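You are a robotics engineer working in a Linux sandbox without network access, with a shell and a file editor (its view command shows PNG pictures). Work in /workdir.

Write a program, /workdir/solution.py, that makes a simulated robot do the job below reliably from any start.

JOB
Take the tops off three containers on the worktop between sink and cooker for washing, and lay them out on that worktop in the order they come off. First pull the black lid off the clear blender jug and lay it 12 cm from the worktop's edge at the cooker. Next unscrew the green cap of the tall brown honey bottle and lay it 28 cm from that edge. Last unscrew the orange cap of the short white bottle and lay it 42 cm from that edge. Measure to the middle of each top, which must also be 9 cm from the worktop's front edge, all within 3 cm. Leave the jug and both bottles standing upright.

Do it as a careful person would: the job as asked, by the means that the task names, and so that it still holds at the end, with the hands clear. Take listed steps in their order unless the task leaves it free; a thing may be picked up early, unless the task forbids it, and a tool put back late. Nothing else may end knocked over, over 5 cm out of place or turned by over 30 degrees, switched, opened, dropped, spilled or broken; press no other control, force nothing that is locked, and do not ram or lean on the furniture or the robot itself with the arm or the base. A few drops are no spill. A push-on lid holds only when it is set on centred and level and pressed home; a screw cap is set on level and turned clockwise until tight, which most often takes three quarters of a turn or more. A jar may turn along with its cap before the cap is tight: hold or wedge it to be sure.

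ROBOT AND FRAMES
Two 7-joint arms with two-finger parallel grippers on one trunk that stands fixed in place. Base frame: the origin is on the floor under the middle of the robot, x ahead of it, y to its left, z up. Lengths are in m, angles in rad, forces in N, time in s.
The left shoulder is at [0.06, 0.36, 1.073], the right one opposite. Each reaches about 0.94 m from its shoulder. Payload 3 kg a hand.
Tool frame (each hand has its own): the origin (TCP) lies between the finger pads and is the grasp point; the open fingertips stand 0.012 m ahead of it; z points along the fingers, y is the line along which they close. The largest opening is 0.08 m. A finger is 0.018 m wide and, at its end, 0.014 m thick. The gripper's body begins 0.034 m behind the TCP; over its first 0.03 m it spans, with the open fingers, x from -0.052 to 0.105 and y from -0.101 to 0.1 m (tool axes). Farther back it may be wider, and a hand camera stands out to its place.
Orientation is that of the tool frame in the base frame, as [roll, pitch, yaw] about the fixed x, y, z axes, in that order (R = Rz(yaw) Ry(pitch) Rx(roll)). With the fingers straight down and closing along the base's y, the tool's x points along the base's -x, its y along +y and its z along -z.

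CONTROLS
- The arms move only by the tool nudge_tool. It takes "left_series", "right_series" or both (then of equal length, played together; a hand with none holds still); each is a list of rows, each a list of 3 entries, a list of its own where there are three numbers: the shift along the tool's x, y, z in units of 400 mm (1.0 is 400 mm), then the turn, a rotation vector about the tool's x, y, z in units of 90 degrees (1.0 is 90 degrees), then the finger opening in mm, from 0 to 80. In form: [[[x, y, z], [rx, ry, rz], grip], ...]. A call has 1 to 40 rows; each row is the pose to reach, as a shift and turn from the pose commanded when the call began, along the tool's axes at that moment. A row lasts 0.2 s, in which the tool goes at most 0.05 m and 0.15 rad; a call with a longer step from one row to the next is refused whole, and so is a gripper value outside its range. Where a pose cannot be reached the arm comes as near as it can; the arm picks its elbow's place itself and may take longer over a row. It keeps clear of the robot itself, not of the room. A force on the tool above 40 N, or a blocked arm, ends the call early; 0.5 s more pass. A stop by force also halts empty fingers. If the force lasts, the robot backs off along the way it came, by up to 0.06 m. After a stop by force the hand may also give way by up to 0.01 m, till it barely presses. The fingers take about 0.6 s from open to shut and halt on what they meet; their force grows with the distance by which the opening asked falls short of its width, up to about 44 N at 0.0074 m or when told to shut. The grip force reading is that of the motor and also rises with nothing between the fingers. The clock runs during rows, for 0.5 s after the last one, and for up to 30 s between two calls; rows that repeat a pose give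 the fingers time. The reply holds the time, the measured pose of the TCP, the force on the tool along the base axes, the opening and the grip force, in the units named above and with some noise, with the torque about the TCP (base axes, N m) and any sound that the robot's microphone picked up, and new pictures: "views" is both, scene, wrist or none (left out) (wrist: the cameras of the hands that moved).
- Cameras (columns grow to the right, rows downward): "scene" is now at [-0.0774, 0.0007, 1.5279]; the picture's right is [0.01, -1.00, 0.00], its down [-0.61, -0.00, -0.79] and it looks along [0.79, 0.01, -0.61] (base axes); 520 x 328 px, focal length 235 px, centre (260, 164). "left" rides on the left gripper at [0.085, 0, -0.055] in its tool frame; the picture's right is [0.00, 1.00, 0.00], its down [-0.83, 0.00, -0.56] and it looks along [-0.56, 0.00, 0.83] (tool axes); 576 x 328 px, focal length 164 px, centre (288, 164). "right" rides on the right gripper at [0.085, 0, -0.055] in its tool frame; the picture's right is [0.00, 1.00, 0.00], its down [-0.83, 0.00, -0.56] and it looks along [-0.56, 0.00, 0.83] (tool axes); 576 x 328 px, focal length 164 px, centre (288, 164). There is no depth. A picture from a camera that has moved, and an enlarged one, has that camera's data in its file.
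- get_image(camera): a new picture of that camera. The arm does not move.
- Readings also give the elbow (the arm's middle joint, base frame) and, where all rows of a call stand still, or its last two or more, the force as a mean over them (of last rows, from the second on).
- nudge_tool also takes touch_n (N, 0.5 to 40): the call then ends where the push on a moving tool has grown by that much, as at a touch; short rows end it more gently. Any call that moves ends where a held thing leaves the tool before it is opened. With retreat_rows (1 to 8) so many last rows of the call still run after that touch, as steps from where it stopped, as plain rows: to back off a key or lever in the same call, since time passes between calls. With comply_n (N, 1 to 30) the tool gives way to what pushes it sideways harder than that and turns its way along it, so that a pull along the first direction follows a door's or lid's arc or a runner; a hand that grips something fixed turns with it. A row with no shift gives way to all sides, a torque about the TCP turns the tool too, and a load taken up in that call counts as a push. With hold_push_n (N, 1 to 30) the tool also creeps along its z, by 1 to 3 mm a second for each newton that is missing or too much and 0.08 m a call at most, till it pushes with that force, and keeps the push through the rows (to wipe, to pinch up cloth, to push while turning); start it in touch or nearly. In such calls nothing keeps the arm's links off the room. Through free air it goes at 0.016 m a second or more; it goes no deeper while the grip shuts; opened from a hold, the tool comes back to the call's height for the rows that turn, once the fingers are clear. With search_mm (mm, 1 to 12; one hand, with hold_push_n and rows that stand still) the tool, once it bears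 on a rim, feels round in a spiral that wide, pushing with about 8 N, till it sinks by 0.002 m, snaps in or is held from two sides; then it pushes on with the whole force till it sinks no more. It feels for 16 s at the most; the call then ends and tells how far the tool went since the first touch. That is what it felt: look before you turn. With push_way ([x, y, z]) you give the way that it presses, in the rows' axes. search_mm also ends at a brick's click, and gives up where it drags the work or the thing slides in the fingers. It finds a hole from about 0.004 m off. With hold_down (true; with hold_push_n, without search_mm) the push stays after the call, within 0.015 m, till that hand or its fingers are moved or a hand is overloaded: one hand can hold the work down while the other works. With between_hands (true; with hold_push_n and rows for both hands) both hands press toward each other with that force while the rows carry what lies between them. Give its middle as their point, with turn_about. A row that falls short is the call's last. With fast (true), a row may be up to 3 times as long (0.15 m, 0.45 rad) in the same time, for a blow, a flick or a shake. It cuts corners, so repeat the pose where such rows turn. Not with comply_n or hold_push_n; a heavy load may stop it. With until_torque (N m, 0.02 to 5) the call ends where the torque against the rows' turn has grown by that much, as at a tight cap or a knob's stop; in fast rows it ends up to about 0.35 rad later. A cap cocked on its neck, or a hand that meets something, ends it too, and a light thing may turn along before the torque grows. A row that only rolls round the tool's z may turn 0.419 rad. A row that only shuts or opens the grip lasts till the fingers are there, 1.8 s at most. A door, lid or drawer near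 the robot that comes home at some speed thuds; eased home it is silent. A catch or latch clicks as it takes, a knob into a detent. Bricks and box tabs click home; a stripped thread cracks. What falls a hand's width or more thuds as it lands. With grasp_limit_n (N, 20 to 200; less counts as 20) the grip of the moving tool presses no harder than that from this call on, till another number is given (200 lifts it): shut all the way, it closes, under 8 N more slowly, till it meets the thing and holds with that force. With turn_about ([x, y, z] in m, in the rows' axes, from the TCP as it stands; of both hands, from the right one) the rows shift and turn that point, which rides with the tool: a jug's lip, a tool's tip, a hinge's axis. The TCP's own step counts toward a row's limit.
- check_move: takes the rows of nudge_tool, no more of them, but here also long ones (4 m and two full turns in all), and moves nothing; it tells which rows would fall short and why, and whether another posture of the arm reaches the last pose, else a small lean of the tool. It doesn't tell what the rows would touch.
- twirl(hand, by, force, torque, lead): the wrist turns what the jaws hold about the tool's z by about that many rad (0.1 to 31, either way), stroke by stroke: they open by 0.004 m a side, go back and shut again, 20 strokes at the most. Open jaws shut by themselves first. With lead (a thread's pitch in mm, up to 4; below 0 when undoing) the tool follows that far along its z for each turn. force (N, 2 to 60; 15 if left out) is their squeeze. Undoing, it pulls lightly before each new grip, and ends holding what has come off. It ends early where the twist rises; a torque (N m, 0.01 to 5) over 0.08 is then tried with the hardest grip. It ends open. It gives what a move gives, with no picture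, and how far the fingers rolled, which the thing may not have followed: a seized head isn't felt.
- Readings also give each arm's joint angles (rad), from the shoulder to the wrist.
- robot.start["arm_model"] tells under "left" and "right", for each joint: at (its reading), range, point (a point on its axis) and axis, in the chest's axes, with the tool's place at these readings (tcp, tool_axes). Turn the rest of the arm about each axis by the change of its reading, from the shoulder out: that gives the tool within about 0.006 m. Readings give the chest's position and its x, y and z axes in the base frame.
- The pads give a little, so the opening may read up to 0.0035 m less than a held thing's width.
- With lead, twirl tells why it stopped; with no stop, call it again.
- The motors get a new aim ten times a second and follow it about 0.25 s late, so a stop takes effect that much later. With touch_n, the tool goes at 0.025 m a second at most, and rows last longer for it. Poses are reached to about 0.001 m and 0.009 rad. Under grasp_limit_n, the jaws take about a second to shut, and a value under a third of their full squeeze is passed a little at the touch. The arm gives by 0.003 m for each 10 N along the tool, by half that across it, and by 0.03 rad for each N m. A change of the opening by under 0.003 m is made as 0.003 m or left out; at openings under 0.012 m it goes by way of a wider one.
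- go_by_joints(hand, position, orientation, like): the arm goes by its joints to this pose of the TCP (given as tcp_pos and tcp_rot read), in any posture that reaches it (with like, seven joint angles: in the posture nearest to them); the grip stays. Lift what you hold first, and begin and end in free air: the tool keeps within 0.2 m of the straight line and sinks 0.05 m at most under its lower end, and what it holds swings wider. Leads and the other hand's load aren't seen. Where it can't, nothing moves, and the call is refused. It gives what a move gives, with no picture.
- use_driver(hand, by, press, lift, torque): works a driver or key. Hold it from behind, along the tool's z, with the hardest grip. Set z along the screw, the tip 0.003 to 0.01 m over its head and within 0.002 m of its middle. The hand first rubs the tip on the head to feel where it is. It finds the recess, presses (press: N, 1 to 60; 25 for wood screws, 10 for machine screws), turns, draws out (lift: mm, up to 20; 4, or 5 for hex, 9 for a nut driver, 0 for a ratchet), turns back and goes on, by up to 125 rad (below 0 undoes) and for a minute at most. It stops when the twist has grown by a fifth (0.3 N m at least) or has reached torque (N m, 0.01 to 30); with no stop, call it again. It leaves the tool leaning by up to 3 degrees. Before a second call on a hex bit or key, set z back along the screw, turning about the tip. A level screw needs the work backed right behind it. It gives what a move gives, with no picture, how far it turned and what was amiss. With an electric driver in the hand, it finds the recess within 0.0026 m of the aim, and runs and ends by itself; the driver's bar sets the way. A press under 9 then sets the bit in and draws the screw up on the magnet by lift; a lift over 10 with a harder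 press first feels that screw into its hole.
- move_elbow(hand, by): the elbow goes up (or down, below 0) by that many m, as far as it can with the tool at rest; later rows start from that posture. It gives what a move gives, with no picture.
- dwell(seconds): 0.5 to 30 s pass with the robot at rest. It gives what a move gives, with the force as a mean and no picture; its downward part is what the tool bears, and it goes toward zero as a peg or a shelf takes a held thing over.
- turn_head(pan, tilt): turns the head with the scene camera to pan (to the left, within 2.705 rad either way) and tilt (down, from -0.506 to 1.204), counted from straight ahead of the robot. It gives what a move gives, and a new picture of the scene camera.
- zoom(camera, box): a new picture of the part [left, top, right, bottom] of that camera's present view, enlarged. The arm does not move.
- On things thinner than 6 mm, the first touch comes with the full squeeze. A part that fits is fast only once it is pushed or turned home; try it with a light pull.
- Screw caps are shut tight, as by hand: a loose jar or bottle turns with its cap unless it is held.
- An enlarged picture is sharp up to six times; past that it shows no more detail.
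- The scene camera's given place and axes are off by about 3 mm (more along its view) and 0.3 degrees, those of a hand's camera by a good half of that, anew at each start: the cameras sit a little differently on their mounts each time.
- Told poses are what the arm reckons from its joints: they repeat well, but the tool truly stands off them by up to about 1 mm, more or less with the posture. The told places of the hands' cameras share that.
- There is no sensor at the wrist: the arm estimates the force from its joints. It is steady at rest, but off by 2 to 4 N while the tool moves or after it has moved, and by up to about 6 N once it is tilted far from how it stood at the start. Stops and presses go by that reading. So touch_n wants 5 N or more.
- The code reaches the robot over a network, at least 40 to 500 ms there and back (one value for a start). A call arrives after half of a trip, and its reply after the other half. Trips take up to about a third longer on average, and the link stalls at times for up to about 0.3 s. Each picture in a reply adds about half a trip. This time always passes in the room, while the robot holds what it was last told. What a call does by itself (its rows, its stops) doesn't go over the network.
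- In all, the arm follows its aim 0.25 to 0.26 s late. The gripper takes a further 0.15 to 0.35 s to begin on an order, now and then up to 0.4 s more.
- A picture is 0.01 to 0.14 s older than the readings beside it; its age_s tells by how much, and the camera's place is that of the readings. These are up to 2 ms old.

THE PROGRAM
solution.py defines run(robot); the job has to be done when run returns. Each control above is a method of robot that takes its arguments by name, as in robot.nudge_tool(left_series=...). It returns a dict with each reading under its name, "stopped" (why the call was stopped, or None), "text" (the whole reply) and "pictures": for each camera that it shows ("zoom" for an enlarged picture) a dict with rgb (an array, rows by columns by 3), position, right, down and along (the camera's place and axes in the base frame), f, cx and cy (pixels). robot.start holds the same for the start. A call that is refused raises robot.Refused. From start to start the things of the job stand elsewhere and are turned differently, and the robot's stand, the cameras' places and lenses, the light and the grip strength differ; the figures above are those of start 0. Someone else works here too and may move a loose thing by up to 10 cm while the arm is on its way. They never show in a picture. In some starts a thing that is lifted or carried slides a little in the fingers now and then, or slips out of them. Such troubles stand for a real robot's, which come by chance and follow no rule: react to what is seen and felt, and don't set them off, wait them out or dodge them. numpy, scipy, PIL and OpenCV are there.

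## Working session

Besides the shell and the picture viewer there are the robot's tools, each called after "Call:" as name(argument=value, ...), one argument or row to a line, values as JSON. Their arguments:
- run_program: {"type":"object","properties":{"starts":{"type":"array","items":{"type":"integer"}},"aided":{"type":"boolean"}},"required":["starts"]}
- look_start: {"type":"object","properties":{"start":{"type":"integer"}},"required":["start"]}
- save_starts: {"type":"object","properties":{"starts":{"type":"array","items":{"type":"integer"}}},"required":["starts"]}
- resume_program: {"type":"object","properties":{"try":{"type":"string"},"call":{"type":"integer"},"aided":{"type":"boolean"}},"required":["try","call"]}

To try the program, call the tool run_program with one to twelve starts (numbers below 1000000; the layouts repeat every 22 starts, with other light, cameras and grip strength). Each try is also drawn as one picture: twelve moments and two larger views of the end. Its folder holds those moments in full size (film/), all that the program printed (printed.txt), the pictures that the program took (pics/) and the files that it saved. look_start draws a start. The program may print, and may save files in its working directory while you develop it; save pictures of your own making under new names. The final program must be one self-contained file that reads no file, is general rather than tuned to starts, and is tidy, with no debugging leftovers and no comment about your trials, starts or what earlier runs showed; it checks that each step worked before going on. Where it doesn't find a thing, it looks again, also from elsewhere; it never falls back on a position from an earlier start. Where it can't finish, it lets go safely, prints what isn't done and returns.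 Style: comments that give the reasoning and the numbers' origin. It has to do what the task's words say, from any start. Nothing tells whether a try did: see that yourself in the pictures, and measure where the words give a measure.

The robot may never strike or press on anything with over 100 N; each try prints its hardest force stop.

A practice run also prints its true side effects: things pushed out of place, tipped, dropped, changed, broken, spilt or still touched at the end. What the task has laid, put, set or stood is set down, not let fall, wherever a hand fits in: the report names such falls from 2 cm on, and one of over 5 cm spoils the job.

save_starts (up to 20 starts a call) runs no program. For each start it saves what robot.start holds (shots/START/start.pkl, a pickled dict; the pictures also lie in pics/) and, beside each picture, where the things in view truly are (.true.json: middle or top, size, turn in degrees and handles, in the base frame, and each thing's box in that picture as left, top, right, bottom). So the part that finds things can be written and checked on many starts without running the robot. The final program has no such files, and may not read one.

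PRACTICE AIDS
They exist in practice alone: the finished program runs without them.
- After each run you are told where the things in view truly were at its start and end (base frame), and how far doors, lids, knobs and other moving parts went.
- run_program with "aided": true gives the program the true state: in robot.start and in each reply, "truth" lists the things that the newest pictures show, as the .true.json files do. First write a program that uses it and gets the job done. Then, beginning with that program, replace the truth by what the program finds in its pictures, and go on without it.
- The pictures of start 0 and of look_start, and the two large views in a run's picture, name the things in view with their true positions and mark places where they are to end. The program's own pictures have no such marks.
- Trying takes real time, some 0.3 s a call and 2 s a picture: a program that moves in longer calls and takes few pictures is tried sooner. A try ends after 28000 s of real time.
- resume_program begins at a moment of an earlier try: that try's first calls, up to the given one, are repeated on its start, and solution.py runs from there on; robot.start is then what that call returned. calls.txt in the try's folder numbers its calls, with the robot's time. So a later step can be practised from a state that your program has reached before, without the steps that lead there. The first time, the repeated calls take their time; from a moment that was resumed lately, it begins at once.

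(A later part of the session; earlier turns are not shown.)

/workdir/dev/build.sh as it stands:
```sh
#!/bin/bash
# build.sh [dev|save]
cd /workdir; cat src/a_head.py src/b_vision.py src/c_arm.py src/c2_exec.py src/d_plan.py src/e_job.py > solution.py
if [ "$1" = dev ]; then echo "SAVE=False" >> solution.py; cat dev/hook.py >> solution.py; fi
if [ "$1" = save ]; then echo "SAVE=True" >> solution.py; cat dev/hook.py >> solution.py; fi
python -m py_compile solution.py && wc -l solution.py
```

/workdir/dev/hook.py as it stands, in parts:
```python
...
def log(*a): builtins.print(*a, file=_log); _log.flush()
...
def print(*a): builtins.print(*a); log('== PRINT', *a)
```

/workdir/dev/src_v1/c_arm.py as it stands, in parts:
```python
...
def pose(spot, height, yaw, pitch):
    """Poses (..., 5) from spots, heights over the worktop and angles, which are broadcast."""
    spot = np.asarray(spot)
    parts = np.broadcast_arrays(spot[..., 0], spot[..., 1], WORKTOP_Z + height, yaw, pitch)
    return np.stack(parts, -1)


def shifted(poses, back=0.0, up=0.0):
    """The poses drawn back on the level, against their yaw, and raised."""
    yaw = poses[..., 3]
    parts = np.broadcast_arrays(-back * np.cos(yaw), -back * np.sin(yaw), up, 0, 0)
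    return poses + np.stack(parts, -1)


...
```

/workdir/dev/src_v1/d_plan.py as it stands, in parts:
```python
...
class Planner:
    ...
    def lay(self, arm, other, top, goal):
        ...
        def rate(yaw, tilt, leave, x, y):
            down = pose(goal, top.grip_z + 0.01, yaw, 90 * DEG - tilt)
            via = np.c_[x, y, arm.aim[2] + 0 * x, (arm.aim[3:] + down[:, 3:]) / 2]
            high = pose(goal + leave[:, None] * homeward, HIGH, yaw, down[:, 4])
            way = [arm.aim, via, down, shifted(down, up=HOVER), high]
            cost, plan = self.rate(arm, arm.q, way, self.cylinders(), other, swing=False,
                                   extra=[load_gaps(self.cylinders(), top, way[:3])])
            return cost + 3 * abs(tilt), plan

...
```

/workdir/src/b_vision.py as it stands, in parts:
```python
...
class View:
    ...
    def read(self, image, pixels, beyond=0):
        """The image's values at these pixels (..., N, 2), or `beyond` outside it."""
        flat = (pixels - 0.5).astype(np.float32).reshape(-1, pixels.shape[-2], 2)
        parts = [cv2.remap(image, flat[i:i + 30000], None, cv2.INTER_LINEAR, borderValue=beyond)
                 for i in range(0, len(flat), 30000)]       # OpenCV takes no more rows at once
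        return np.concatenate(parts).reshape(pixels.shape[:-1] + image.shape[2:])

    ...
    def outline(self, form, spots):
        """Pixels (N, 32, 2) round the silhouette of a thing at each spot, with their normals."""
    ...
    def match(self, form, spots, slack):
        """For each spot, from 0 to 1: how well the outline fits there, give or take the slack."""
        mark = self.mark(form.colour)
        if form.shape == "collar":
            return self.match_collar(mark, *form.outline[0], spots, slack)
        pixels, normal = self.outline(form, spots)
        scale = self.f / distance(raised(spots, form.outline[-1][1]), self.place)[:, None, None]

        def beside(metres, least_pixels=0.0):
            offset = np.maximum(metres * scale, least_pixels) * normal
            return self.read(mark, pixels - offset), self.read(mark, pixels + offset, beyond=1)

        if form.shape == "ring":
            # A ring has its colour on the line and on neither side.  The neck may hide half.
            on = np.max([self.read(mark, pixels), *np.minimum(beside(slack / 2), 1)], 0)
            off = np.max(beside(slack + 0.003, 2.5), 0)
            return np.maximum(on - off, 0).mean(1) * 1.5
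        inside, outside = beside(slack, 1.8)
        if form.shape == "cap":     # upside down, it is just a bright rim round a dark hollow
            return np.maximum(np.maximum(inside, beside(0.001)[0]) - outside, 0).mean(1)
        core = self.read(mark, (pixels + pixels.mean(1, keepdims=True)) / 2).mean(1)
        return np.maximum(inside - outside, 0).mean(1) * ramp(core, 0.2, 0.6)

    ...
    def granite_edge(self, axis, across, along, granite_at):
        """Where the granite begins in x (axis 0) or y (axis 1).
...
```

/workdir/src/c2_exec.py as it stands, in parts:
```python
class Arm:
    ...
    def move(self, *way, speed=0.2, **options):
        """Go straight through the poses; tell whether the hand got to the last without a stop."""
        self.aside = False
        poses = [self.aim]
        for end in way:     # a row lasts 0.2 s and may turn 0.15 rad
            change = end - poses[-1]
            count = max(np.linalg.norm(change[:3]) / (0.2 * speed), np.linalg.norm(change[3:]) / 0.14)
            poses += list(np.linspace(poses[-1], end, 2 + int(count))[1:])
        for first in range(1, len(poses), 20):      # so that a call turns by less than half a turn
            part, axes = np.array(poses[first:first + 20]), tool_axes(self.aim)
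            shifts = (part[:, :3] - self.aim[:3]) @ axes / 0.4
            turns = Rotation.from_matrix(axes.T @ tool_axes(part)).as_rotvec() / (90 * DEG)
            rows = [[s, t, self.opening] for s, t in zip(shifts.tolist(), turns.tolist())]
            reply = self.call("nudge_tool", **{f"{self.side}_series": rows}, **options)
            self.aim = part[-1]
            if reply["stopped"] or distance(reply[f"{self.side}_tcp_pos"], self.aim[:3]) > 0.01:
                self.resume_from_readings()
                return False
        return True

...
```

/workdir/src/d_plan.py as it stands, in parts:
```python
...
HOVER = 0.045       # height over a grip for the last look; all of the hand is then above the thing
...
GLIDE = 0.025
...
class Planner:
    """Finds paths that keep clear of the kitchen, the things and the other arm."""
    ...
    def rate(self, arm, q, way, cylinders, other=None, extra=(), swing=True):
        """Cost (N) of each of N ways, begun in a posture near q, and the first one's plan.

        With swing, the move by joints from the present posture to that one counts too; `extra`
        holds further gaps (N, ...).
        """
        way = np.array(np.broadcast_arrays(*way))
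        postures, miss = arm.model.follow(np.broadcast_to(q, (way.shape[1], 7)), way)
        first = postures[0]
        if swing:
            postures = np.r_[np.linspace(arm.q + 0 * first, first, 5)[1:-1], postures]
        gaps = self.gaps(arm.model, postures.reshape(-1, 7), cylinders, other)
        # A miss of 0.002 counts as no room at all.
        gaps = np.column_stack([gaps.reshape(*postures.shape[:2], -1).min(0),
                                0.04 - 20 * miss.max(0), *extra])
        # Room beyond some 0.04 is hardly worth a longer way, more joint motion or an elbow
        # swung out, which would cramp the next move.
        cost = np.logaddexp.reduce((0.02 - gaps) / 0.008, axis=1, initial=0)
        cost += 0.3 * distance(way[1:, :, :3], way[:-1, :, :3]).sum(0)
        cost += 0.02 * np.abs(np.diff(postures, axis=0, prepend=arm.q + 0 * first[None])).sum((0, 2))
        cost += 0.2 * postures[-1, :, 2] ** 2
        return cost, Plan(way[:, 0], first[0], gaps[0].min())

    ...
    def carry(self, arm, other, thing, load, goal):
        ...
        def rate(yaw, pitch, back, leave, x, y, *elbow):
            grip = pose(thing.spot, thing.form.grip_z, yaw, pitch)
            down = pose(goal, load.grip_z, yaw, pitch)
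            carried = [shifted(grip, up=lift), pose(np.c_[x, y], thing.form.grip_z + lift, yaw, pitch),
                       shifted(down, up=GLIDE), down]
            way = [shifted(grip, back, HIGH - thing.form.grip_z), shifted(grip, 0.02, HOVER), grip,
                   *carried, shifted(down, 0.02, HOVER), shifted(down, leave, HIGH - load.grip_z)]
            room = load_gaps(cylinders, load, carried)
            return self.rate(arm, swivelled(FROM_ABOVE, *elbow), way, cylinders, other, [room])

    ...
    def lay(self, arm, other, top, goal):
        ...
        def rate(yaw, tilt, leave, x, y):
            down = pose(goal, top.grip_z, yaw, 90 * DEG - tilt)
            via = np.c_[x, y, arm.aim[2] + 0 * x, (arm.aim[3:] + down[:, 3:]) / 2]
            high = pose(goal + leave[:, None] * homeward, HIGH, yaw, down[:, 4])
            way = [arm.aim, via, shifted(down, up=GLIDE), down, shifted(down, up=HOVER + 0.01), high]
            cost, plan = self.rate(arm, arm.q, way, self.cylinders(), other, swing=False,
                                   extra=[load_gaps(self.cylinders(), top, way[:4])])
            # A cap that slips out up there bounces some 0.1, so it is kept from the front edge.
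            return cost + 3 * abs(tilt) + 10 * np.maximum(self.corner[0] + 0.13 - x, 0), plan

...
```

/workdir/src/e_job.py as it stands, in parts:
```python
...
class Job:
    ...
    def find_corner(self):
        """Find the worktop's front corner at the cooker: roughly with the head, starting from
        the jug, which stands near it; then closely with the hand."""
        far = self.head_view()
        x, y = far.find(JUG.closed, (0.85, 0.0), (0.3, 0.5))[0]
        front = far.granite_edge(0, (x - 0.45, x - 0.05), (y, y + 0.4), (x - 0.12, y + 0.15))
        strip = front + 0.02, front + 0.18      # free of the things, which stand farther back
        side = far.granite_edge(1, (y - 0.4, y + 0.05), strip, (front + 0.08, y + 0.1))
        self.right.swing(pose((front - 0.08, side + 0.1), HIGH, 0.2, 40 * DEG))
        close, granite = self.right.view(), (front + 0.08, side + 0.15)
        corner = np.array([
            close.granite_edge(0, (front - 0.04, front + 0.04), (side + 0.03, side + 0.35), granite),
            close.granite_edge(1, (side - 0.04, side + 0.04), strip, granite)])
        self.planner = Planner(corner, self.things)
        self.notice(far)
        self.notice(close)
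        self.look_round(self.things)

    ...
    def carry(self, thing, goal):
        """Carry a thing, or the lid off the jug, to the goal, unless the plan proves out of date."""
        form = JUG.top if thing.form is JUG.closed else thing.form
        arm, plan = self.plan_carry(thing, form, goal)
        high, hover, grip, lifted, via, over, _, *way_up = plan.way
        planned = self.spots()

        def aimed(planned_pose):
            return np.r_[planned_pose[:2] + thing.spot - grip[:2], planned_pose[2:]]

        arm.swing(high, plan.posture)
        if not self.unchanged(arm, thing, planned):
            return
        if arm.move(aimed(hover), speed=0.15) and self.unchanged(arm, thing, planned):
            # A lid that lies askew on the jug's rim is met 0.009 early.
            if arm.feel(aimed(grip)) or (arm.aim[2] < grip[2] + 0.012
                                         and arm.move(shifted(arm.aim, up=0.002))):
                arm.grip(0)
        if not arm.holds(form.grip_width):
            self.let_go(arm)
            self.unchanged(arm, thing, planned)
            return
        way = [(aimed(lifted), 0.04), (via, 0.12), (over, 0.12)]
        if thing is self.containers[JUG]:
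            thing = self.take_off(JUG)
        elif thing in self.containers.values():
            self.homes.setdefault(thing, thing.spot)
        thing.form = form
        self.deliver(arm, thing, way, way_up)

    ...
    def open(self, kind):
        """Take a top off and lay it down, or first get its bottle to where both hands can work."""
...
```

```bash
cd /workdir && cat > dev/stats.py <<'EOF'
import re,glob,sys,collections,numpy as np
rows=collections.defaultdict(list)
for pat in sys.argv[1:]:
  for f in glob.glob(f'/workdir/runs/{pat}_*/log.txt'):
    for l in open(f):
        if ' see ' not in l: continue
        cam=l.split()[1]
        for n,m,a,b,fit,d in re.findall(r'([a-z][a-z ]+?)([*-]?)\[(-?\d+) (-?\d+)\|([\d.]+)\|(\d+)\]',l[l.index(cam,9)+len(cam):]):
            if m=='-': continue
            rows[(n.strip(),cam[0]=='s')].append((m=='*',np.hypot(int(a),int(b)),float(fit),int(d)))
for k,v in sorted(rows.items()):
    v=np.array(v); u=v[v[:,0]>0]
    if len(u): print(k,len(v),'fit pct 5/25/50',np.percentile(v[:,2],[5,25,50]).round(2),'| upd',len(u),'err 50/95/max',np.percentile(u[:,1],[50,95,100]).round(0),'doubt 50/95/max',np.percentile(u[:,3],[50,95,100]).round(0))
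EOF
python dev/stats.py 015 016 019 020 021; grep -n "get_image\|zoom" runs/021_start215/calls.txt | awk '$2>349 && $2<353'; 
```

```text
('green cap', False) 488 fit pct 5/25/50 [0.68 0.95 0.99] | upd 239 err 50/95/max [1. 3. 6.] doubt 50/95/max [ 4.  8. 14.]
('green cap', True) 32 fit pct 5/25/50 [0.81 0.92 0.97] | upd 17 err 50/95/max [12. 13. 13.] doubt 50/95/max [25. 32. 32.]
('honey bottle', False) 590 fit pct 5/25/50 [0.7  0.9  0.98] | upd 470 err 50/95/max [ 1.  3. 18.] doubt 50/95/max [ 4.  9. 36.]
('honey bottle', True) 44 fit pct 5/25/50 [0.7  0.83 0.9 ] | upd 33 err 50/95/max [ 6. 22. 22.] doubt 50/95/max [40. 54. 64.]
('jug', False) 161 fit pct 5/25/50 [0.42 0.5  0.7 ] | upd 125 err 50/95/max [ 2.  7. 10.] doubt 50/95/max [ 6. 49. 62.]
('jug', True) 33 fit pct 5/25/50 [0.59 0.69 0.73] | upd 32 err 50/95/max [ 8. 18. 21.] doubt 50/95/max [ 60.  88. 110.]
('lid', False) 304 fit pct 5/25/50 [0.42 0.55 0.64] | upd 84 err 50/95/max [2. 5. 9.] doubt 50/95/max [ 9. 17. 22.]
('lid', True) 40 fit pct 5/25/50 [0.63 0.68 0.75] | upd 5 err 50/95/max [ 6. 41. 50.] doubt 50/95/max [ 47. 124. 142.]
('open honey bottle', False) 357 fit pct 5/25/50 [0.52 0.8  1.24] | upd 191 err 50/95/max [  1.   3. 163.] doubt 50/95/max [ 3.  5. 97.]
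('open honey bottle', True) 33 fit pct 5/25/50 [0.23 0.53 0.99] | upd 3 err 50/95/max [7. 8. 8.] doubt 50/95/max [79. 88. 89.]
('open jug', False) 301 fit pct 5/25/50 [0.56 0.65 0.76] | upd 19 err 50/95/max [2. 4. 4.] doubt 50/95/max [ 7.  9. 10.]
('open white bottle', False) 152 fit pct 5/25/50 [0.33 0.69 0.92] | upd 104 err 50/95/max [1. 2. 3.] doubt 50/95/max [ 4. 18. 57.]
('open white bottle', True) 10 fit pct 5/25/50 [0.38 0.4  0.48] | upd 3 err 50/95/max [ 8. 17. 18.] doubt 50/95/max [150. 157. 158.]
('orange cap', False) 223 fit pct 5/25/50 [0.87 0.97 0.99] | upd 185 err 50/95/max [1. 2. 4.] doubt 50/95/max [ 4.  5. 10.]
('orange cap', True) 10 fit pct 5/25/50 [0.99 1.   1.  ] | upd 7 err 50/95/max [4. 9. 9.] doubt 50/95/max [21. 23. 23.]
('white bottle', False) 837 fit pct 5/25/50 [0.8  0.95 0.99] | upd 679 err 50/95/max [ 1.  4. 19.] doubt 50/95/max [ 4.  8. 19.]
('white bottle', True) 66 fit pct 5/25/50 [0.92 0.94 0.96] | upd 34 err 50/95/max [ 6. 20. 22.] doubt 50/95/max [31. 35. 36.]
190:190 350.5 s get_image
191:191 350.9 s zoom
```

```bash
cd /workdir && ls runs/021_start215/pics | grep -E "^1[89][0-9]_.*png" | tr '\n' ' '; python - <<'EOF'
import json,numpy as np,cv2,glob
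f='/workdir/runs/021_start215/pics/190_left'
try:
    j=json.load(open(f+'.json')); im=cv2.imread(f+'.png')
    A=np.array([j['right'],j['down'],j['along']]); im=cv2.resize(im,None,fx=2,fy=2,interpolation=cv2.INTER_CUBIC)
    for p,c in (((0.786,0.349,1.0955),(0,0,255)),((0.895,0.228,1.0955),(255,0,0))):
        s=A@(np.array(p)-j['position']); px=2*(np.array([j['cx'],j['cy']])+j['f']*s[:2]/s[2]); cv2.circle(im,tuple(int(v) for v in px),30,c,1)
    cv2.imwrite('/workdir/dev/v.png',im); print(j['position'])
except Exception as e: print(e)
EOF
```

```text
180_zoom.png 183_left.png 184_zoom.png 187_left.png 188_zoom.png [Errno 2] No such file or directory: '/workdir/runs/021_start215/pics/190_left.json'
```

View /workdir/dev/v.png

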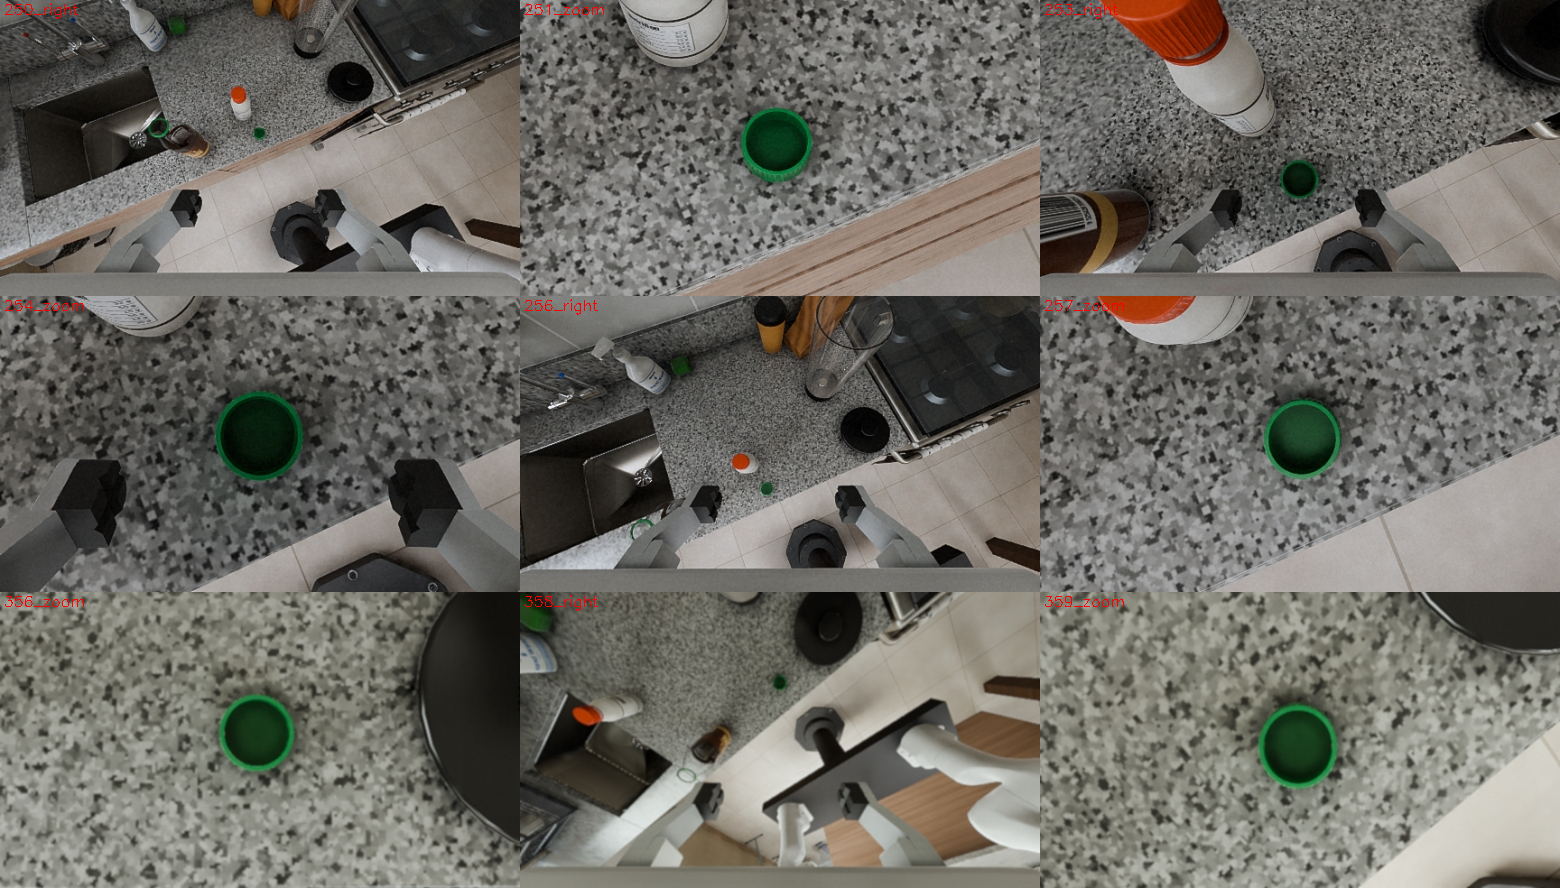

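```bash
cd /workdir && python - <<'EOF'
import json,numpy as np,cv2,glob
for f in sorted(glob.glob('/workdir/runs/021_start215/pics/*_left.json')):
    j=json.load(open(f)); A=np.array([j['right'],j['down'],j['along']])
    if abs(j['position'][1]-0.25)<0.03 and 1.12<j['position'][2]<1.2 and j['position'][0]<0.66 and j['along'][0]>0.05:
        print(f,j['position'],j['along'])
        im=cv2.imread(f[:-4]+'png'); im=cv2.resize(im,None,fx=2,fy=2,interpolation=cv2.INTER_CUBIC)
        for p,c in (((0.786,0.349,1.0955),(0,0,255)),((0.895,0.228,1.0955),(255,0,0))):
            s=A@(np.array(p)-j['position']); px=2*(np.array([j['cx'],j['cy']])+j['f']*s[:2]/s[2]); cv2.circle(im,tuple(int(v) for v in px),30,c,1)
        if int(f.split('/')[-1][:3])<260: cv2.imwrite('/workdir/dev/v.png',im)
EOF
```

```text
/workdir/runs/021_start215/pics/223_left.json [0.5846, 0.2317, 1.161] [0.4356, 0.1651, -0.8849]
/workdir/runs/021_start215/pics/312_left.json [0.6055, 0.238, 1.1593] [0.2388, 0.1408, -0.9608]
```

View /workdir/dev/v.png

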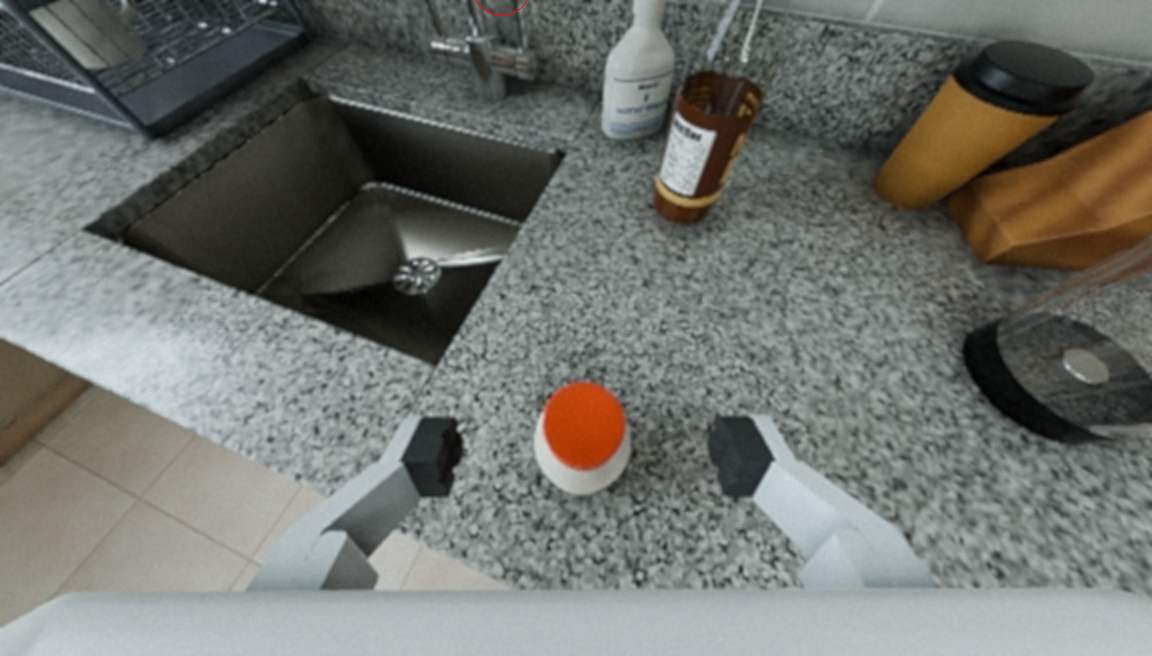

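```bash
cd /workdir && cat > dev/ed.py <<'EOF'
def sub(path, old, new):
    path = '/workdir/src/' + path
    s = open(path).read(); assert s.count(old) == 1, (path, old, s.count(old)); open(path, 'w').write(s.replace(old, new))
EOF
cd dev && python - <<'EOF'
from ed import sub
sub('b_vision.py', '''        def beside(metres, least_pixels=0.0):
            offset = np.maximum(metres * scale, least_pixels) * normal
            return self.read(mark, pixels - offset), self.read(mark, pixels + offset, beyond=1)
''', '''        def beside(metres, least_pixels=0.0, beyond=0):
            """The marks that far inside and outside the outline."""
            offset = np.maximum(metres * scale, least_pixels) * normal
            return self.read(mark, pixels - offset), self.read(mark, pixels + offset, beyond)
''')
sub('b_vision.py', '''            on = np.max([self.read(mark, pixels), *np.minimum(beside(slack / 2), 1)], 0)
            off = np.max(beside(slack + 0.003, 2.5), 0)
''', '''            on = np.max([self.read(mark, pixels), *beside(slack / 2)], 0)
            off = np.max(beside(slack + 0.003, 2.5, beyond=1), 0)
''')
sub('b_vision.py', '''        inside, outside = beside(slack, 1.8)
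''', '''        inside, outside = beside(slack, 1.8, beyond=1)      # the picture's border is no outline
''')
sub('c2_exec.py', '''            count = max(np.linalg.norm(change[:3]) / (0.2 * speed), np.linalg.norm(change[3:]) / 0.14)
            poses += list(np.linspace(poses[-1], end, 2 + int(count))[1:])
''', '''            shift, turn = np.linalg.norm(change[:3]), np.linalg.norm(change[3:])
            count = 1 + int(max(shift / (0.2 * speed), turn / 0.14))
            poses += list(np.linspace(poses[-1], end, 1 + count)[1:])
''')
sub('d_plan.py', '''        cost += 0.02 * np.abs(np.diff(postures, axis=0, prepend=arm.q + 0 * first[None])).sum((0, 2))
''', '''        cost += 0.02 * (np.abs(postures[0] - arm.q) + np.abs(np.diff(postures, 1, 0)).sum(0)).sum(1)
''')
sub('d_plan.py', '''            carried = [shifted(grip, up=lift), pose(np.c_[x, y], thing.form.grip_z + lift, yaw, pitch),
                       shifted(down, up=GLIDE), down]
''', '''            via = pose(np.c_[x, y], thing.form.grip_z + lift, yaw, pitch)
            carried = [shifted(grip, up=lift), via, shifted(down, up=GLIDE), down]
''')
sub('d_plan.py', '''            way = [arm.aim, via, shifted(down, up=GLIDE), down, shifted(down, up=HOVER + 0.01), high]
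''', '''            way = [arm.aim, via, shifted(down, up=GLIDE), down, shifted(down, up=0.055), high]
''')
sub('e_job.py', '''        corner = np.array([
            close.granite_edge(0, (front - 0.04, front + 0.04), (side + 0.03, side + 0.35), granite),
            close.granite_edge(1, (side - 0.04, side + 0.04), strip, granite)])
        self.planner = Planner(corner, self.things)
''', '''        x = close.granite_edge(0, (front - 0.04, front + 0.04), (side + 0.03, side + 0.35), granite)
        y = close.granite_edge(1, (side - 0.04, side + 0.04), strip, granite)
        self.planner = Planner(np.array([x, y]), self.things)
''')
sub('e_job.py', '"""Carry a thing, or the lid off the jug, to the goal, unless the plan proves out of date."""', '"""Carry a thing, or the lid off the jug, to the goal, unless a look outdates the plan."""')
sub('d_plan.py', "shifted(down, up=0.055), high]", "shifted(down, up=HOVER), high]") if False else None
EOF
cd ..; cat src/*.py | awk 'length>100 {print length": "$0}'; ls dev; ls runs/*/views.pkl 2>/dev/null | wc -l
```

```text
__pycache__
base.py
build.sh
ed.py
hook.py
inject.py
lay.py
m0.png
m1.png
m2.png
m3.png
mont.py
o1.txt
o2.txt
p
src_v1
stats.py
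sum.py
summ.py
t1.py
t2.py
t3.py
t4.py
t5.py
t6.py
t7.py
t8.py
t9.py
tj.py
tl.py
tp.py
tu.py
tv.py
v.png
view.py
16
```

```bash
cd /workdir/dev && python - <<'EOF'
from ed import sub
sub('d_plan.py', '''            way = [arm.aim, via, shifted(down, up=GLIDE), down, shifted(down, up=0.055), high]
''', '''            way = [arm.aim, via, shifted(down, up=GLIDE), down, shifted(down, up=HOVER), high]
''')
EOF
cd .. && dev/build.sh save
```

```text
1207 solution.py
```

Call:
run_program(
  starts=[300,301,302,303,304,305,306,307,308,309,310,311],
  aided=true,
)

```text
start 300: the program ran to its end; ended at 507 s after 237 calls; force stops 0; side effects: none; picture: runs/022_start300/film.png
truly, at the start (base frame, m): blender lid middle [0.85, -0.113, 1.14], turned -105.0 degrees; sink worktop top [0.78, 0.07, 0.9], turned -90.0 degrees; honey bottle middle [0.751, 0.27, 1.006], turned 95.0 degrees; honey bottle cap middle [0.751, 0.27, 1.108], turned 95.0 degrees; sweetener bottle middle [0.644, 0.223, 0.958], turned 77.0 degrees; sweetener bottle cap middle [0.644, 0.223, 1.011], turned 77.0 degrees
truly, at the end (base frame, m): blender lid middle [0.661, -0.168, 0.918], turned -106.0 degrees; sink worktop top [0.78, 0.07, 0.9], turned -90.0 degrees; honey bottle middle [0.751, 0.27, 1.006], turned 94.0 degrees; honey bottle cap middle [0.661, -0.008, 0.908], turned 89.0 degrees; sweetener bottle middle [0.643, 0.222, 0.958], turned 80.0 degrees; sweetener bottle cap middle [0.662, 0.132, 0.908], turned 89.0 degrees; front left burner knob middle [0.531, -0.38, 0.838], turned to 0.0 degrees (shut 0.0, open 160.0); back left burner knob middle [0.531, -0.465, 0.838], turned to 0.0 degrees (shut 0.0, open 160.0)
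truly, parts that move: front left burner knob turns from 0 (shut) to 160 (open) degrees: 0 at the start, 0 to 0 on the way, 0 at the end; cutlery drawer slides from 0 (shut) to 390 (open) mm: 0 at the start, 0 to 0 on the way, 0 at the end; back left burner knob turns from 0 (shut) to 160 (open) degrees: 0 at the start, 0 to 0 on the way, 0 at the end; soap dispenser pump slides from 0 (shut) to 13 (open) mm: -0 at the start, -0 to -0 on the way, -0 at the end; cold tap turns from 0 (shut) to 70 (open) degrees: 0 at the start, 0 to 0 on the way, 0 at the end; utensil drawer slides from 0 (shut) to 390 (open) mm: 0 at the start, 0 to 0 on the way, 0 at the end
The three tops are laid out.

start 301: the program ran to its end; ended at 333 s after 191 calls; force stops 0; side effects: none; picture: runs/022_start301/film.png
truly, at the start (base frame, m): blender lid middle [0.8, -0.125, 1.14], turned -105.0 degrees; sink worktop top [0.73, 0.02, 0.9], turned -90.0 degrees; honey bottle middle [0.835, 0.254, 1.006], turned -140.0 degrees; honey bottle cap middle [0.835, 0.254, 1.108], turned -140.0 degrees; sweetener bottle middle [0.601, 0.334, 0.958], turned -85.0 degrees; sweetener bottle cap middle [0.601, 0.334, 1.011], turned -85.0 degrees
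truly, at the end (base frame, m): blender lid middle [0.611, -0.218, 0.918], turned -105.0 degrees; sink worktop top [0.73, 0.02, 0.9], turned -90.0 degrees; honey bottle middle [0.835, 0.254, 1.006], turned -140.0 degrees; honey bottle cap middle [0.611, -0.057, 0.908], turned -113.0 degrees; sweetener bottle middle [0.601, 0.334, 0.958], turned -85.0 degrees; sweetener bottle cap middle [0.611, 0.08, 0.908], turned -159.0 degrees; front left burner knob middle [0.481, -0.43, 0.838], turned to 0.0 degrees (shut 0.0, open 160.0)
truly, parts that move: cutlery drawer slides from 0 (shut) to 390 (open) mm: 0 at the start, 0 to 0 on the way, 0 at the end; front left burner knob turns from 0 (shut) to 160 (open) degrees: 0 at the start, 0 to 0 on the way, 0 at the end; back left burner knob turns from 0 (shut) to 160 (open) degrees: 0 at the start, 0 to 0 on the way, 0 at the end; soap dispenser pump slides from 0 (shut) to 13 (open) mm: -0 at the start, -0 to -0 on the way, -0 at the end; cold tap turns from 0 (shut) to 70 (open) degrees: 0 at the start, 0 to 0 on the way, 0 at the end; hot tap turns from 0 (shut) to 70 (open) degrees: 0 at the start, 0 to 0 on the way, 0 at the end; utensil drawer slides from 0 (shut) to 390 (open) mm: 0 at the start, 0 to 0 on the way, 0 at the end
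The three tops are laid out.

start 302: the program ran to its end; ended at 466 s after 237 calls; force stops 0; side effects: none; picture: runs/022_start302/film.png
truly, at the start (base frame, m): blender lid middle [0.8, -0.16, 1.14], turned -105.0 degrees; sink worktop top [0.73, 0.02, 0.9], turned -90.0 degrees; honey bottle middle [0.816, 0.216, 1.006], turned 37.0 degrees; honey bottle cap middle [0.816, 0.216, 1.108], turned 37.0 degrees; sweetener bottle middle [0.845, 0.056, 0.958], turned 74.0 degrees; sweetener bottle cap middle [0.845, 0.056, 1.011], turned 73.0 degrees
truly, at the end (base frame, m): blender lid middle [0.611, -0.218, 0.918], turned -105.0 degrees; sink worktop top [0.73, 0.02, 0.9], turned -90.0 degrees; honey bottle middle [0.815, 0.217, 1.006], turned 36.0 degrees; honey bottle cap middle [0.612, -0.06, 0.908], turned 55.0 degrees; sweetener bottle middle [0.844, 0.056, 0.958], turned 74.0 degrees; sweetener bottle cap middle [0.612, 0.081, 0.908], turned 98.0 degrees; blender jug middle [0.8, -0.187, 1.015], turned -90.0 degrees; front left burner knob middle [0.481, -0.43, 0.838], turned to 0.0 degrees (shut 0.0, open 160.0)
truly, parts that move: front left burner knob turns from 0 (shut) to 160 (open) degrees: 0 at the start, 0 to 0 on the way, 0 at the end; cutlery drawer slides from 0 (shut) to 390 (open) mm: 0 at the start, 0 to 0 on the way, 0 at the end; back left burner knob turns from 0 (shut) to 160 (open) degrees: 0 at the start, 0 to 0 on the way, 0 at the end; soap dispenser pump slides from 0 (shut) to 13 (open) mm: -0 at the start, -0 to -0 on the way, -0 at the end; cold tap turns from 0 (shut) to 70 (open) degrees: 0 at the start, 0 to 0 on the way, 0 at the end; utensil drawer slides from 0 (shut) to 390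 (open) mm: 0 at the start, 0 to 0 on the way, 0 at the end
The three tops are laid out.

start 303: the program ran to its end; ended at 451 s after 254 calls; force stops 0; side effects: none; picture: runs/022_start303/film.png
truly, at the start (base frame, m): blender lid middle [0.8, -0.09, 1.14], turned -105.0 degrees; sink worktop top [0.73, 0.02, 0.9], turned -90.0 degrees; honey bottle middle [0.895, 0.228, 1.006], turned 14.0 degrees; honey bottle cap middle [0.895, 0.228, 1.108], turned 15.0 degrees; sweetener bottle middle [0.793, 0.231, 0.958], turned 15.0 degrees; sweetener bottle cap middle [0.793, 0.231, 1.011], turned 15.0 degrees; blender jug middle [0.8, -0.117, 1.015], turned -90.0 degrees
truly, at the end (base frame, m): blender lid middle [0.614, -0.216, 0.918], turned -105.0 degrees; sink worktop top [0.73, 0.02, 0.9], turned -90.0 degrees; honey bottle middle [0.894, 0.228, 1.006], turned 14.0 degrees; honey bottle cap middle [0.615, -0.058, 0.908], turned 53.0 degrees; sweetener bottle middle [0.791, 0.231, 0.958], turned 8.0 degrees; sweetener bottle cap middle [0.614, 0.083, 0.908], turned 50.0 degrees; front left burner knob middle [0.481, -0.43, 0.838], turned to 0.0 degrees (shut 0.0, open 160.0)
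truly, parts that move: cutlery drawer slides from 0 (shut) to 390 (open) mm: 0 at the start, 0 to 0 on the way, 0 at the end; front left burner knob turns from 0 (shut) to 160 (open) degrees: 0 at the start, 0 to 0 on the way, 0 at the end; back left burner knob turns from 0 (shut) to 160 (open) degrees: 0 at the start, 0 to 0 on the way, 0 at the end; soap dispenser pump slides from 0 (shut) to 13 (open) mm: -0 at the start, -0 to -0 on the way, -0 at the end; cold tap turns from 0 (shut) to 70 (open) degrees: 0 at the start, 0 to 0 on the way, 0 at the end; hot tap turns from 0 (shut) to 70 (open) degrees: 0 at the start, 0 to 0 on the way, 0 at the end; utensil drawer slides from 0 (shut) to 390 (open) mm: 0 at the start, 0 to 0 on the way, 0 at the end
A try to put the white bottle back failed: the open white bottle slipped from the fingers.
The three tops are laid out.

start 304: the program ran to its end; ended at 433 s after 238 calls; force stops 0; side effects: none; picture: runs/022_start304/film.png
truly, at the start (base frame, m): blender lid middle [0.8, -0.059, 1.14], turned -105.0 degrees; sink worktop top [0.73, 0.07, 0.9], turned -90.0 degrees; honey bottle middle [0.736, 0.172, 1.006], turned -94.0 degrees; honey bottle cap middle [0.736, 0.172, 1.108], turned -94.0 degrees; sweetener bottle middle [0.9, 0.332, 0.958], turned 173.0 degrees; sweetener bottle cap middle [0.9, 0.332, 1.011], turned 173.0 degrees
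truly, at the end (base frame, m): blender lid middle [0.612, -0.167, 0.918], turned -105.0 degrees; sink worktop top [0.73, 0.07, 0.9], turned -90.0 degrees; honey bottle middle [0.737, 0.173, 1.006], turned -94.0 degrees; honey bottle cap middle [0.611, -0.009, 0.908], turned -73.0 degrees; sweetener bottle middle [0.9, 0.333, 0.958], turned 174.0 degrees; sweetener bottle cap middle [0.611, 0.132, 0.908], turned -80.0 degrees; front left burner knob middle [0.481, -0.38, 0.838], turned to 0.0 degrees (shut 0.0, open 160.0)
truly, parts that move: cutlery drawer slides from 0 (shut) to 390 (open) mm: 0 at the start, 0 to 0 on the way, 0 at the end; front left burner knob turns from 0 (shut) to 160 (open) degrees: 0 at the start, 0 to 0 on the way, 0 at the end; back left burner knob turns from 0 (shut) to 160 (open) degrees: 0 at the start, 0 to 0 on the way, 0 at the end; soap dispenser pump slides from 0 (shut) to 13 (open) mm: -0 at the start, -0 to -0 on the way, -0 at the end; utensil drawer slides from 0 (shut) to 390 (open) mm: 0 at the start, 0 to 0 on the way, 0 at the end; cold tap turns from 0 (shut) to 70 (open) degrees: 0 at the start, 0 to 0 on the way, 0 at the end; hot tap turns from 0 (shut) to 70 (open) degrees: 0 at the start, 0 to 0 on the way, 0 at the end
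The three tops are laid out.

start 305: the program ran to its end; ended at 459 s after 236 calls; force stops 0; side effects: none; picture: runs/022_start305/film.png
truly, at the start (base frame, m): blender lid middle [0.85, -0.155, 1.14], turned -105.0 degrees; sink worktop top [0.78, 0.02, 0.9], turned -90.0 degrees; honey bottle middle [0.753, 0.044, 1.006], turned 166.0 degrees; honey bottle cap middle [0.753, 0.044, 1.108], turned 166.0 degrees; sweetener bottle middle [0.78, 0.327, 0.958], turned -99.0 degrees; sweetener bottle cap middle [0.78, 0.327, 1.011], turned -99.0 degrees
truly, at the end (base frame, m): blender lid middle [0.662, -0.216, 0.918], turned -105.0 degrees; sink worktop top [0.78, 0.02, 0.9], turned -90.0 degrees; honey bottle middle [0.754, 0.046, 1.006], turned 166.0 degrees; honey bottle cap middle [0.665, -0.056, 0.908], turned 122.0 degrees; sweetener bottle middle [0.78, 0.328, 0.958], turned -97.0 degrees; sweetener bottle cap middle [0.664, 0.082, 0.908], turned -55.0 degrees; front left burner knob middle [0.531, -0.43, 0.838], turned to 0.0 degrees (shut 0.0, open 160.0)
truly, parts that move: front left burner knob turns from 0 (shut) to 160 (open) degrees: 0 at the start, 0 to 0 on the way, 0 at the end; cutlery drawer slides from 0 (shut) to 390 (open) mm: 0 at the start, 0 to 0 on the way, 0 at the end; back left burner knob turns from 0 (shut) to 160 (open) degrees: 0 at the start, 0 to 0 on the way, 0 at the end; soap dispenser pump slides from 0 (shut) to 13 (open) mm: -0 at the start, -0 to -0 on the way, -0 at the end; utensil drawer slides from 0 (shut) to 390 (open) mm: 0 at the start, 0 to 0 on the way, 0 at the end; cold tap turns from 0 (shut) to 70 (open) degrees: 0 at the start, 0 to 0 on the way, 0 at the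 end; hot tap turns from 0 (shut) to 70 (open) degrees: 0 at the start, 0 to 0 on the way, 0 at the end
The three tops are laid out.

start 306: the program ran to its end; ended at 406 s after 237 calls; force stops 0; side effects: none; picture: runs/022_start306/film.png
truly, at the start (base frame, m): blender lid middle [0.85, -0.083, 1.14], turned -105.0 degrees; sink worktop top [0.78, 0.02, 0.9], turned -90.0 degrees; honey bottle middle [0.894, 0.347, 1.006], turned -6.0 degrees; honey bottle cap middle [0.894, 0.347, 1.108], turned -6.0 degrees; sweetener bottle middle [0.838, 0.216, 0.958], turned -7.0 degrees; sweetener bottle cap middle [0.838, 0.216, 1.011], turned -7.0 degrees
truly, at the end (base frame, m): blender lid middle [0.664, -0.214, 0.918], turned -108.0 degrees; sink worktop top [0.78, 0.02, 0.9], turned -90.0 degrees; honey bottle middle [0.893, 0.348, 1.006], turned -6.0 degrees; honey bottle cap middle [0.664, -0.055, 0.908], turned 28.0 degrees; sweetener bottle middle [0.839, 0.216, 0.958], turned -1.0 degrees; sweetener bottle cap middle [0.659, 0.081, 0.908], turned -55.0 degrees; front left burner knob middle [0.531, -0.43, 0.838], turned to 0.0 degrees (shut 0.0, open 160.0)
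truly, parts that move: cutlery drawer slides from 0 (shut) to 390 (open) mm: 0 at the start, 0 to 0 on the way, 0 at the end; front left burner knob turns from 0 (shut) to 160 (open) degrees: 0 at the start, 0 to 0 on the way, 0 at the end; back left burner knob turns from 0 (shut) to 160 (open) degrees: 0 at the start, 0 to 0 on the way, 0 at the end; soap dispenser pump slides from 0 (shut) to 13 (open) mm: -0 at the start, -0 to -0 on the way, -0 at the end; cold tap turns from 0 (shut) to 70 (open) degrees: 0 at the start, 0 to 0 on the way, 0 at the end; hot tap turns from 0 (shut) to 70 (open) degrees: 0 at the start, 0 to 0 on the way, 0 at the end; utensil drawer slides from 0 (shut) to 390 (open) mm: 0 at the start, 0 to 0 on the way, 0 at the end
The three tops are laid out.

start 307: the program ran to its end; ended at 340 s after 189 calls; force stops 0; side effects: none; picture: runs/022_start307/film.png
truly, at the start (base frame, m): blender lid middle [0.85, -0.059, 1.14], turned -105.0 degrees; sink worktop top [0.78, 0.07, 0.9], turned -90.0 degrees; honey bottle middle [0.658, 0.285, 1.006], turned 170.0 degrees; honey bottle cap middle [0.658, 0.285, 1.108], turned 171.0 degrees; sweetener bottle middle [0.826, 0.095, 0.958], turned 79.0 degrees; sweetener bottle cap middle [0.826, 0.095, 1.011], turned 79.0 degrees; blender jug middle [0.85, -0.086, 1.015], turned -90.0 degrees
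truly, at the end (base frame, m): blender lid middle [0.662, -0.167, 0.918], turned -105.0 degrees; sink worktop top [0.78, 0.07, 0.9], turned -90.0 degrees; honey bottle middle [0.658, 0.285, 1.006], turned 170.0 degrees; honey bottle cap middle [0.664, -0.008, 0.908], turned 165.0 degrees; sweetener bottle middle [0.826, 0.095, 0.958], turned 79.0 degrees; sweetener bottle cap middle [0.665, 0.133, 0.908], turned 57.0 degrees; front left burner knob middle [0.531, -0.38, 0.838], turned to 0.0 degrees (shut 0.0, open 160.0); back left burner knob middle [0.531, -0.465, 0.838], turned to 0.0 degrees (shut 0.0, open 160.0)
truly, parts that move: cutlery drawer slides from 0 (shut) to 390 (open) mm: 0 at the start, 0 to 0 on the way, 0 at the end; front left burner knob turns from 0 (shut) to 160 (open) degrees: 0 at the start, 0 to 0 on the way, 0 at the end; back left burner knob turns from 0 (shut) to 160 (open) degrees: 0 at the start, 0 to 0 on the way, 0 at the end; soap dispenser pump slides from 0 (shut) to 13 (open) mm: -0 at the start, -0 to -0 on the way, -0 at the end; utensil drawer slides from 0 (shut) to 390 (open) mm: 0 at the start, 0 to 0 on the way, 0 at the end
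The three tops are laid out.

start 308: the program ran to its end; ended at 384 s after 229 calls; force stops 0; side effects: none; picture: runs/022_start308/film.png
truly, at the start (base frame, m): blender lid middle [0.9, -0.024, 1.14], turned -105.0 degrees; sink worktop top [0.83, 0.07, 0.9], turned -90.0 degrees; honey bottle middle [0.699, 0.356, 1.006], turned 164.0 degrees; honey bottle cap middle [0.699, 0.356, 1.108], turned 164.0 degrees; sweetener bottle middle [0.827, 0.277, 0.958], turned 19.0 degrees; sweetener bottle cap middle [0.827, 0.277, 1.011], turned 19.0 degrees
truly, at the end (base frame, m): blender lid middle [0.713, -0.169, 0.918], turned -105.0 degrees; sink worktop top [0.83, 0.07, 0.9], turned -90.0 degrees; honey bottle middle [0.7, 0.357, 1.006], turned 164.0 degrees; honey bottle cap middle [0.712, -0.01, 0.908], turned 107.0 degrees; sweetener bottle middle [0.826, 0.276, 0.958], turned 19.0 degrees; sweetener bottle cap middle [0.712, 0.13, 0.908], turned -4.0 degrees; front left burner knob middle [0.581, -0.38, 0.838], turned to 0.0 degrees (shut 0.0, open 160.0)
truly, parts that move: cutlery drawer slides from 0 (shut) to 390 (open) mm: 0 at the start, 0 to 0 on the way, 0 at the end; front left burner knob turns from 0 (shut) to 160 (open) degrees: 0 at the start, 0 to 0 on the way, 0 at the end; back left burner knob turns from 0 (shut) to 160 (open) degrees: 0 at the start, 0 to 0 on the way, 0 at the end; soap dispenser pump slides from 0 (shut) to 13 (open) mm: -0 at the start, -0 to -0 on the way, -0 at the end; utensil drawer slides from 0 (shut) to 390 (open) mm: 0 at the start, 0 to 0 on the way, 0 at the end; cold tap turns from 0 (shut) to 70 (open) degrees: 0 at the start, 0 to 0 on the way, 0 at the end
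The three tops are laid out.

start 309: the program ran to its end; ended at 345 s after 190 calls; force stops 0; side effects: none; picture: runs/022_start309/film.png
truly, at the start (base frame, m): blender lid middle [0.85, -0.205, 1.14], turned -105.0 degrees; sink worktop top [0.78, -0.03, 0.9], turned -90.0 degrees; honey bottle middle [0.881, 0.181, 1.006], turned 95.0 degrees; honey bottle cap middle [0.881, 0.181, 1.108], turned 95.0 degrees; sweetener bottle middle [0.703, 0.123, 0.958], turned -110.0 degrees; sweetener bottle cap middle [0.703, 0.123, 1.011], turned -110.0 degrees
truly, at the end (base frame, m): blender lid middle [0.663, -0.268, 0.918], turned -105.0 degrees; sink worktop top [0.78, -0.03, 0.9], turned -90.0 degrees; honey bottle middle [0.881, 0.181, 1.006], turned 94.0 degrees; honey bottle cap middle [0.664, -0.108, 0.908], turned 115.0 degrees; sweetener bottle middle [0.703, 0.123, 0.958], turned -110.0 degrees; sweetener bottle cap middle [0.663, 0.032, 0.908], turned 38.0 degrees
truly, parts that move: front left burner knob turns from 0 (shut) to 160 (open) degrees: 0 at the start, 0 to 0 on the way, 0 at the end; cutlery drawer slides from 0 (shut) to 390 (open) mm: 0 at the start, 0 to 0 on the way, 0 at the end; back left burner knob turns from 0 (shut) to 160 (open) degrees: 0 at the start, 0 to 0 on the way, 0 at the end; soap dispenser pump slides from 0 (shut) to 13 (open) mm: -0 at the start, -0 to -0 on the way, -0 at the end; cold tap turns from 0 (shut) to 70 (open) degrees: 0 at the start, 0 to 0 on the way, 0 at the end; hot tap turns from 0 (shut) to 70 (open) degrees: 0 at the start, 0 to 0 on the way, 0 at the end; utensil drawer slides from 0 (shut) to 390 (open) mm: 0 at the start, 0 to 0 on the way, 0 at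 the end
The three tops are laid out.

start 310: the program ran to its end; ended at 397 s after 231 calls; force stops 0; side effects: none; picture: runs/022_start310/film.png
truly, at the start (base frame, m): blender lid middle [0.8, -0.052, 1.14], turned -105.0 degrees; sink worktop top [0.73, 0.07, 0.9], turned -90.0 degrees; honey bottle middle [0.768, 0.111, 1.006], turned -94.0 degrees; honey bottle cap middle [0.768, 0.111, 1.108], turned -94.0 degrees; sweetener bottle middle [0.878, 0.308, 0.958], turned 35.0 degrees; sweetener bottle cap middle [0.878, 0.308, 1.011], turned 35.0 degrees
truly, at the end (base frame, m): blender lid middle [0.612, -0.166, 0.918], turned -105.0 degrees; sink worktop top [0.73, 0.07, 0.9], turned -90.0 degrees; honey bottle middle [0.769, 0.11, 1.006], turned -94.0 degrees; honey bottle cap middle [0.61, -0.006, 0.908], turned 27.0 degrees; sweetener bottle middle [0.877, 0.308, 0.958], turned 34.0 degrees; sweetener bottle cap middle [0.61, 0.133, 0.908], turned -39.0 degrees; front left burner knob middle [0.481, -0.38, 0.838], turned to 0.0 degrees (shut 0.0, open 160.0)
truly, parts that move: cutlery drawer slides from 0 (shut) to 390 (open) mm: 0 at the start, 0 to 0 on the way, 0 at the end; front left burner knob turns from 0 (shut) to 160 (open) degrees: 0 at the start, 0 to 0 on the way, 0 at the end; back left burner knob turns from 0 (shut) to 160 (open) degrees: 0 at the start, 0 to 0 on the way, 0 at the end; soap dispenser pump slides from 0 (shut) to 13 (open) mm: -0 at the start, -0 to -0 on the way, -0 at the end; utensil drawer slides from 0 (shut) to 390 (open) mm: 0 at the start, 0 to 0 on the way, 0 at the end; cold tap turns from 0 (shut) to 70 (open) degrees: 0 at the start, 0 to 0 on the way, 0 at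 the end; hot tap turns from 0 (shut) to 70 (open) degrees: 0 at the start, 0 to 0 on the way, 0 at the end
The three tops are laid out.

start 311: the program ran to its end; ended at 354 s after 196 calls; force stops 0; side effects: none; picture: runs/022_start311/film.png
truly, at the start (base frame, m): blender lid middle [0.8, -0.132, 1.14], turned -105.0 degrees; sink worktop top [0.73, 0.02, 0.9], turned -90.0 degrees; honey bottle middle [0.599, 0.264, 1.006], turned -126.0 degrees; honey bottle cap middle [0.599, 0.264, 1.108], turned -126.0 degrees; sweetener bottle middle [0.845, 0.103, 0.958], turned 179.0 degrees; sweetener bottle cap middle [0.845, 0.103, 1.011], turned 179.0 degrees
truly, at the end (base frame, m): blender lid middle [0.611, -0.217, 0.918], turned -105.0 degrees; sink worktop top [0.73, 0.02, 0.9], turned -90.0 degrees; honey bottle middle [0.599, 0.264, 1.006], turned -126.0 degrees; honey bottle cap middle [0.612, -0.056, 0.908], turned -125.0 degrees; sweetener bottle middle [0.844, 0.103, 0.958], turned 179.0 degrees; sweetener bottle cap middle [0.612, 0.084, 0.908], turned -66.0 degrees; front left burner knob middle [0.481, -0.43, 0.838], turned to 0.0 degrees (shut 0.0, open 160.0)
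truly, parts that move: cutlery drawer slides from 0 (shut) to 390 (open) mm: 0 at the start, 0 to 0 on the way, 0 at the end; front left burner knob turns from 0 (shut) to 160 (open) degrees: 0 at the start, 0 to 0 on the way, 0 at the end; back left burner knob turns from 0 (shut) to 160 (open) degrees: 0 at the start, 0 to 0 on the way, 0 at the end; soap dispenser pump slides from 0 (shut) to 13 (open) mm: -0 at the start, -0 to -0 on the way, -0 at the end; utensil drawer slides from 0 (shut) to 390 (open) mm: 0 at the start, 0 to 0 on the way, 0 at the end; cold tap turns from 0 (shut) to 70 (open) degrees: 0 at the start, 0 to 0 on the way, 0 at the end
The three tops are laid out.
```

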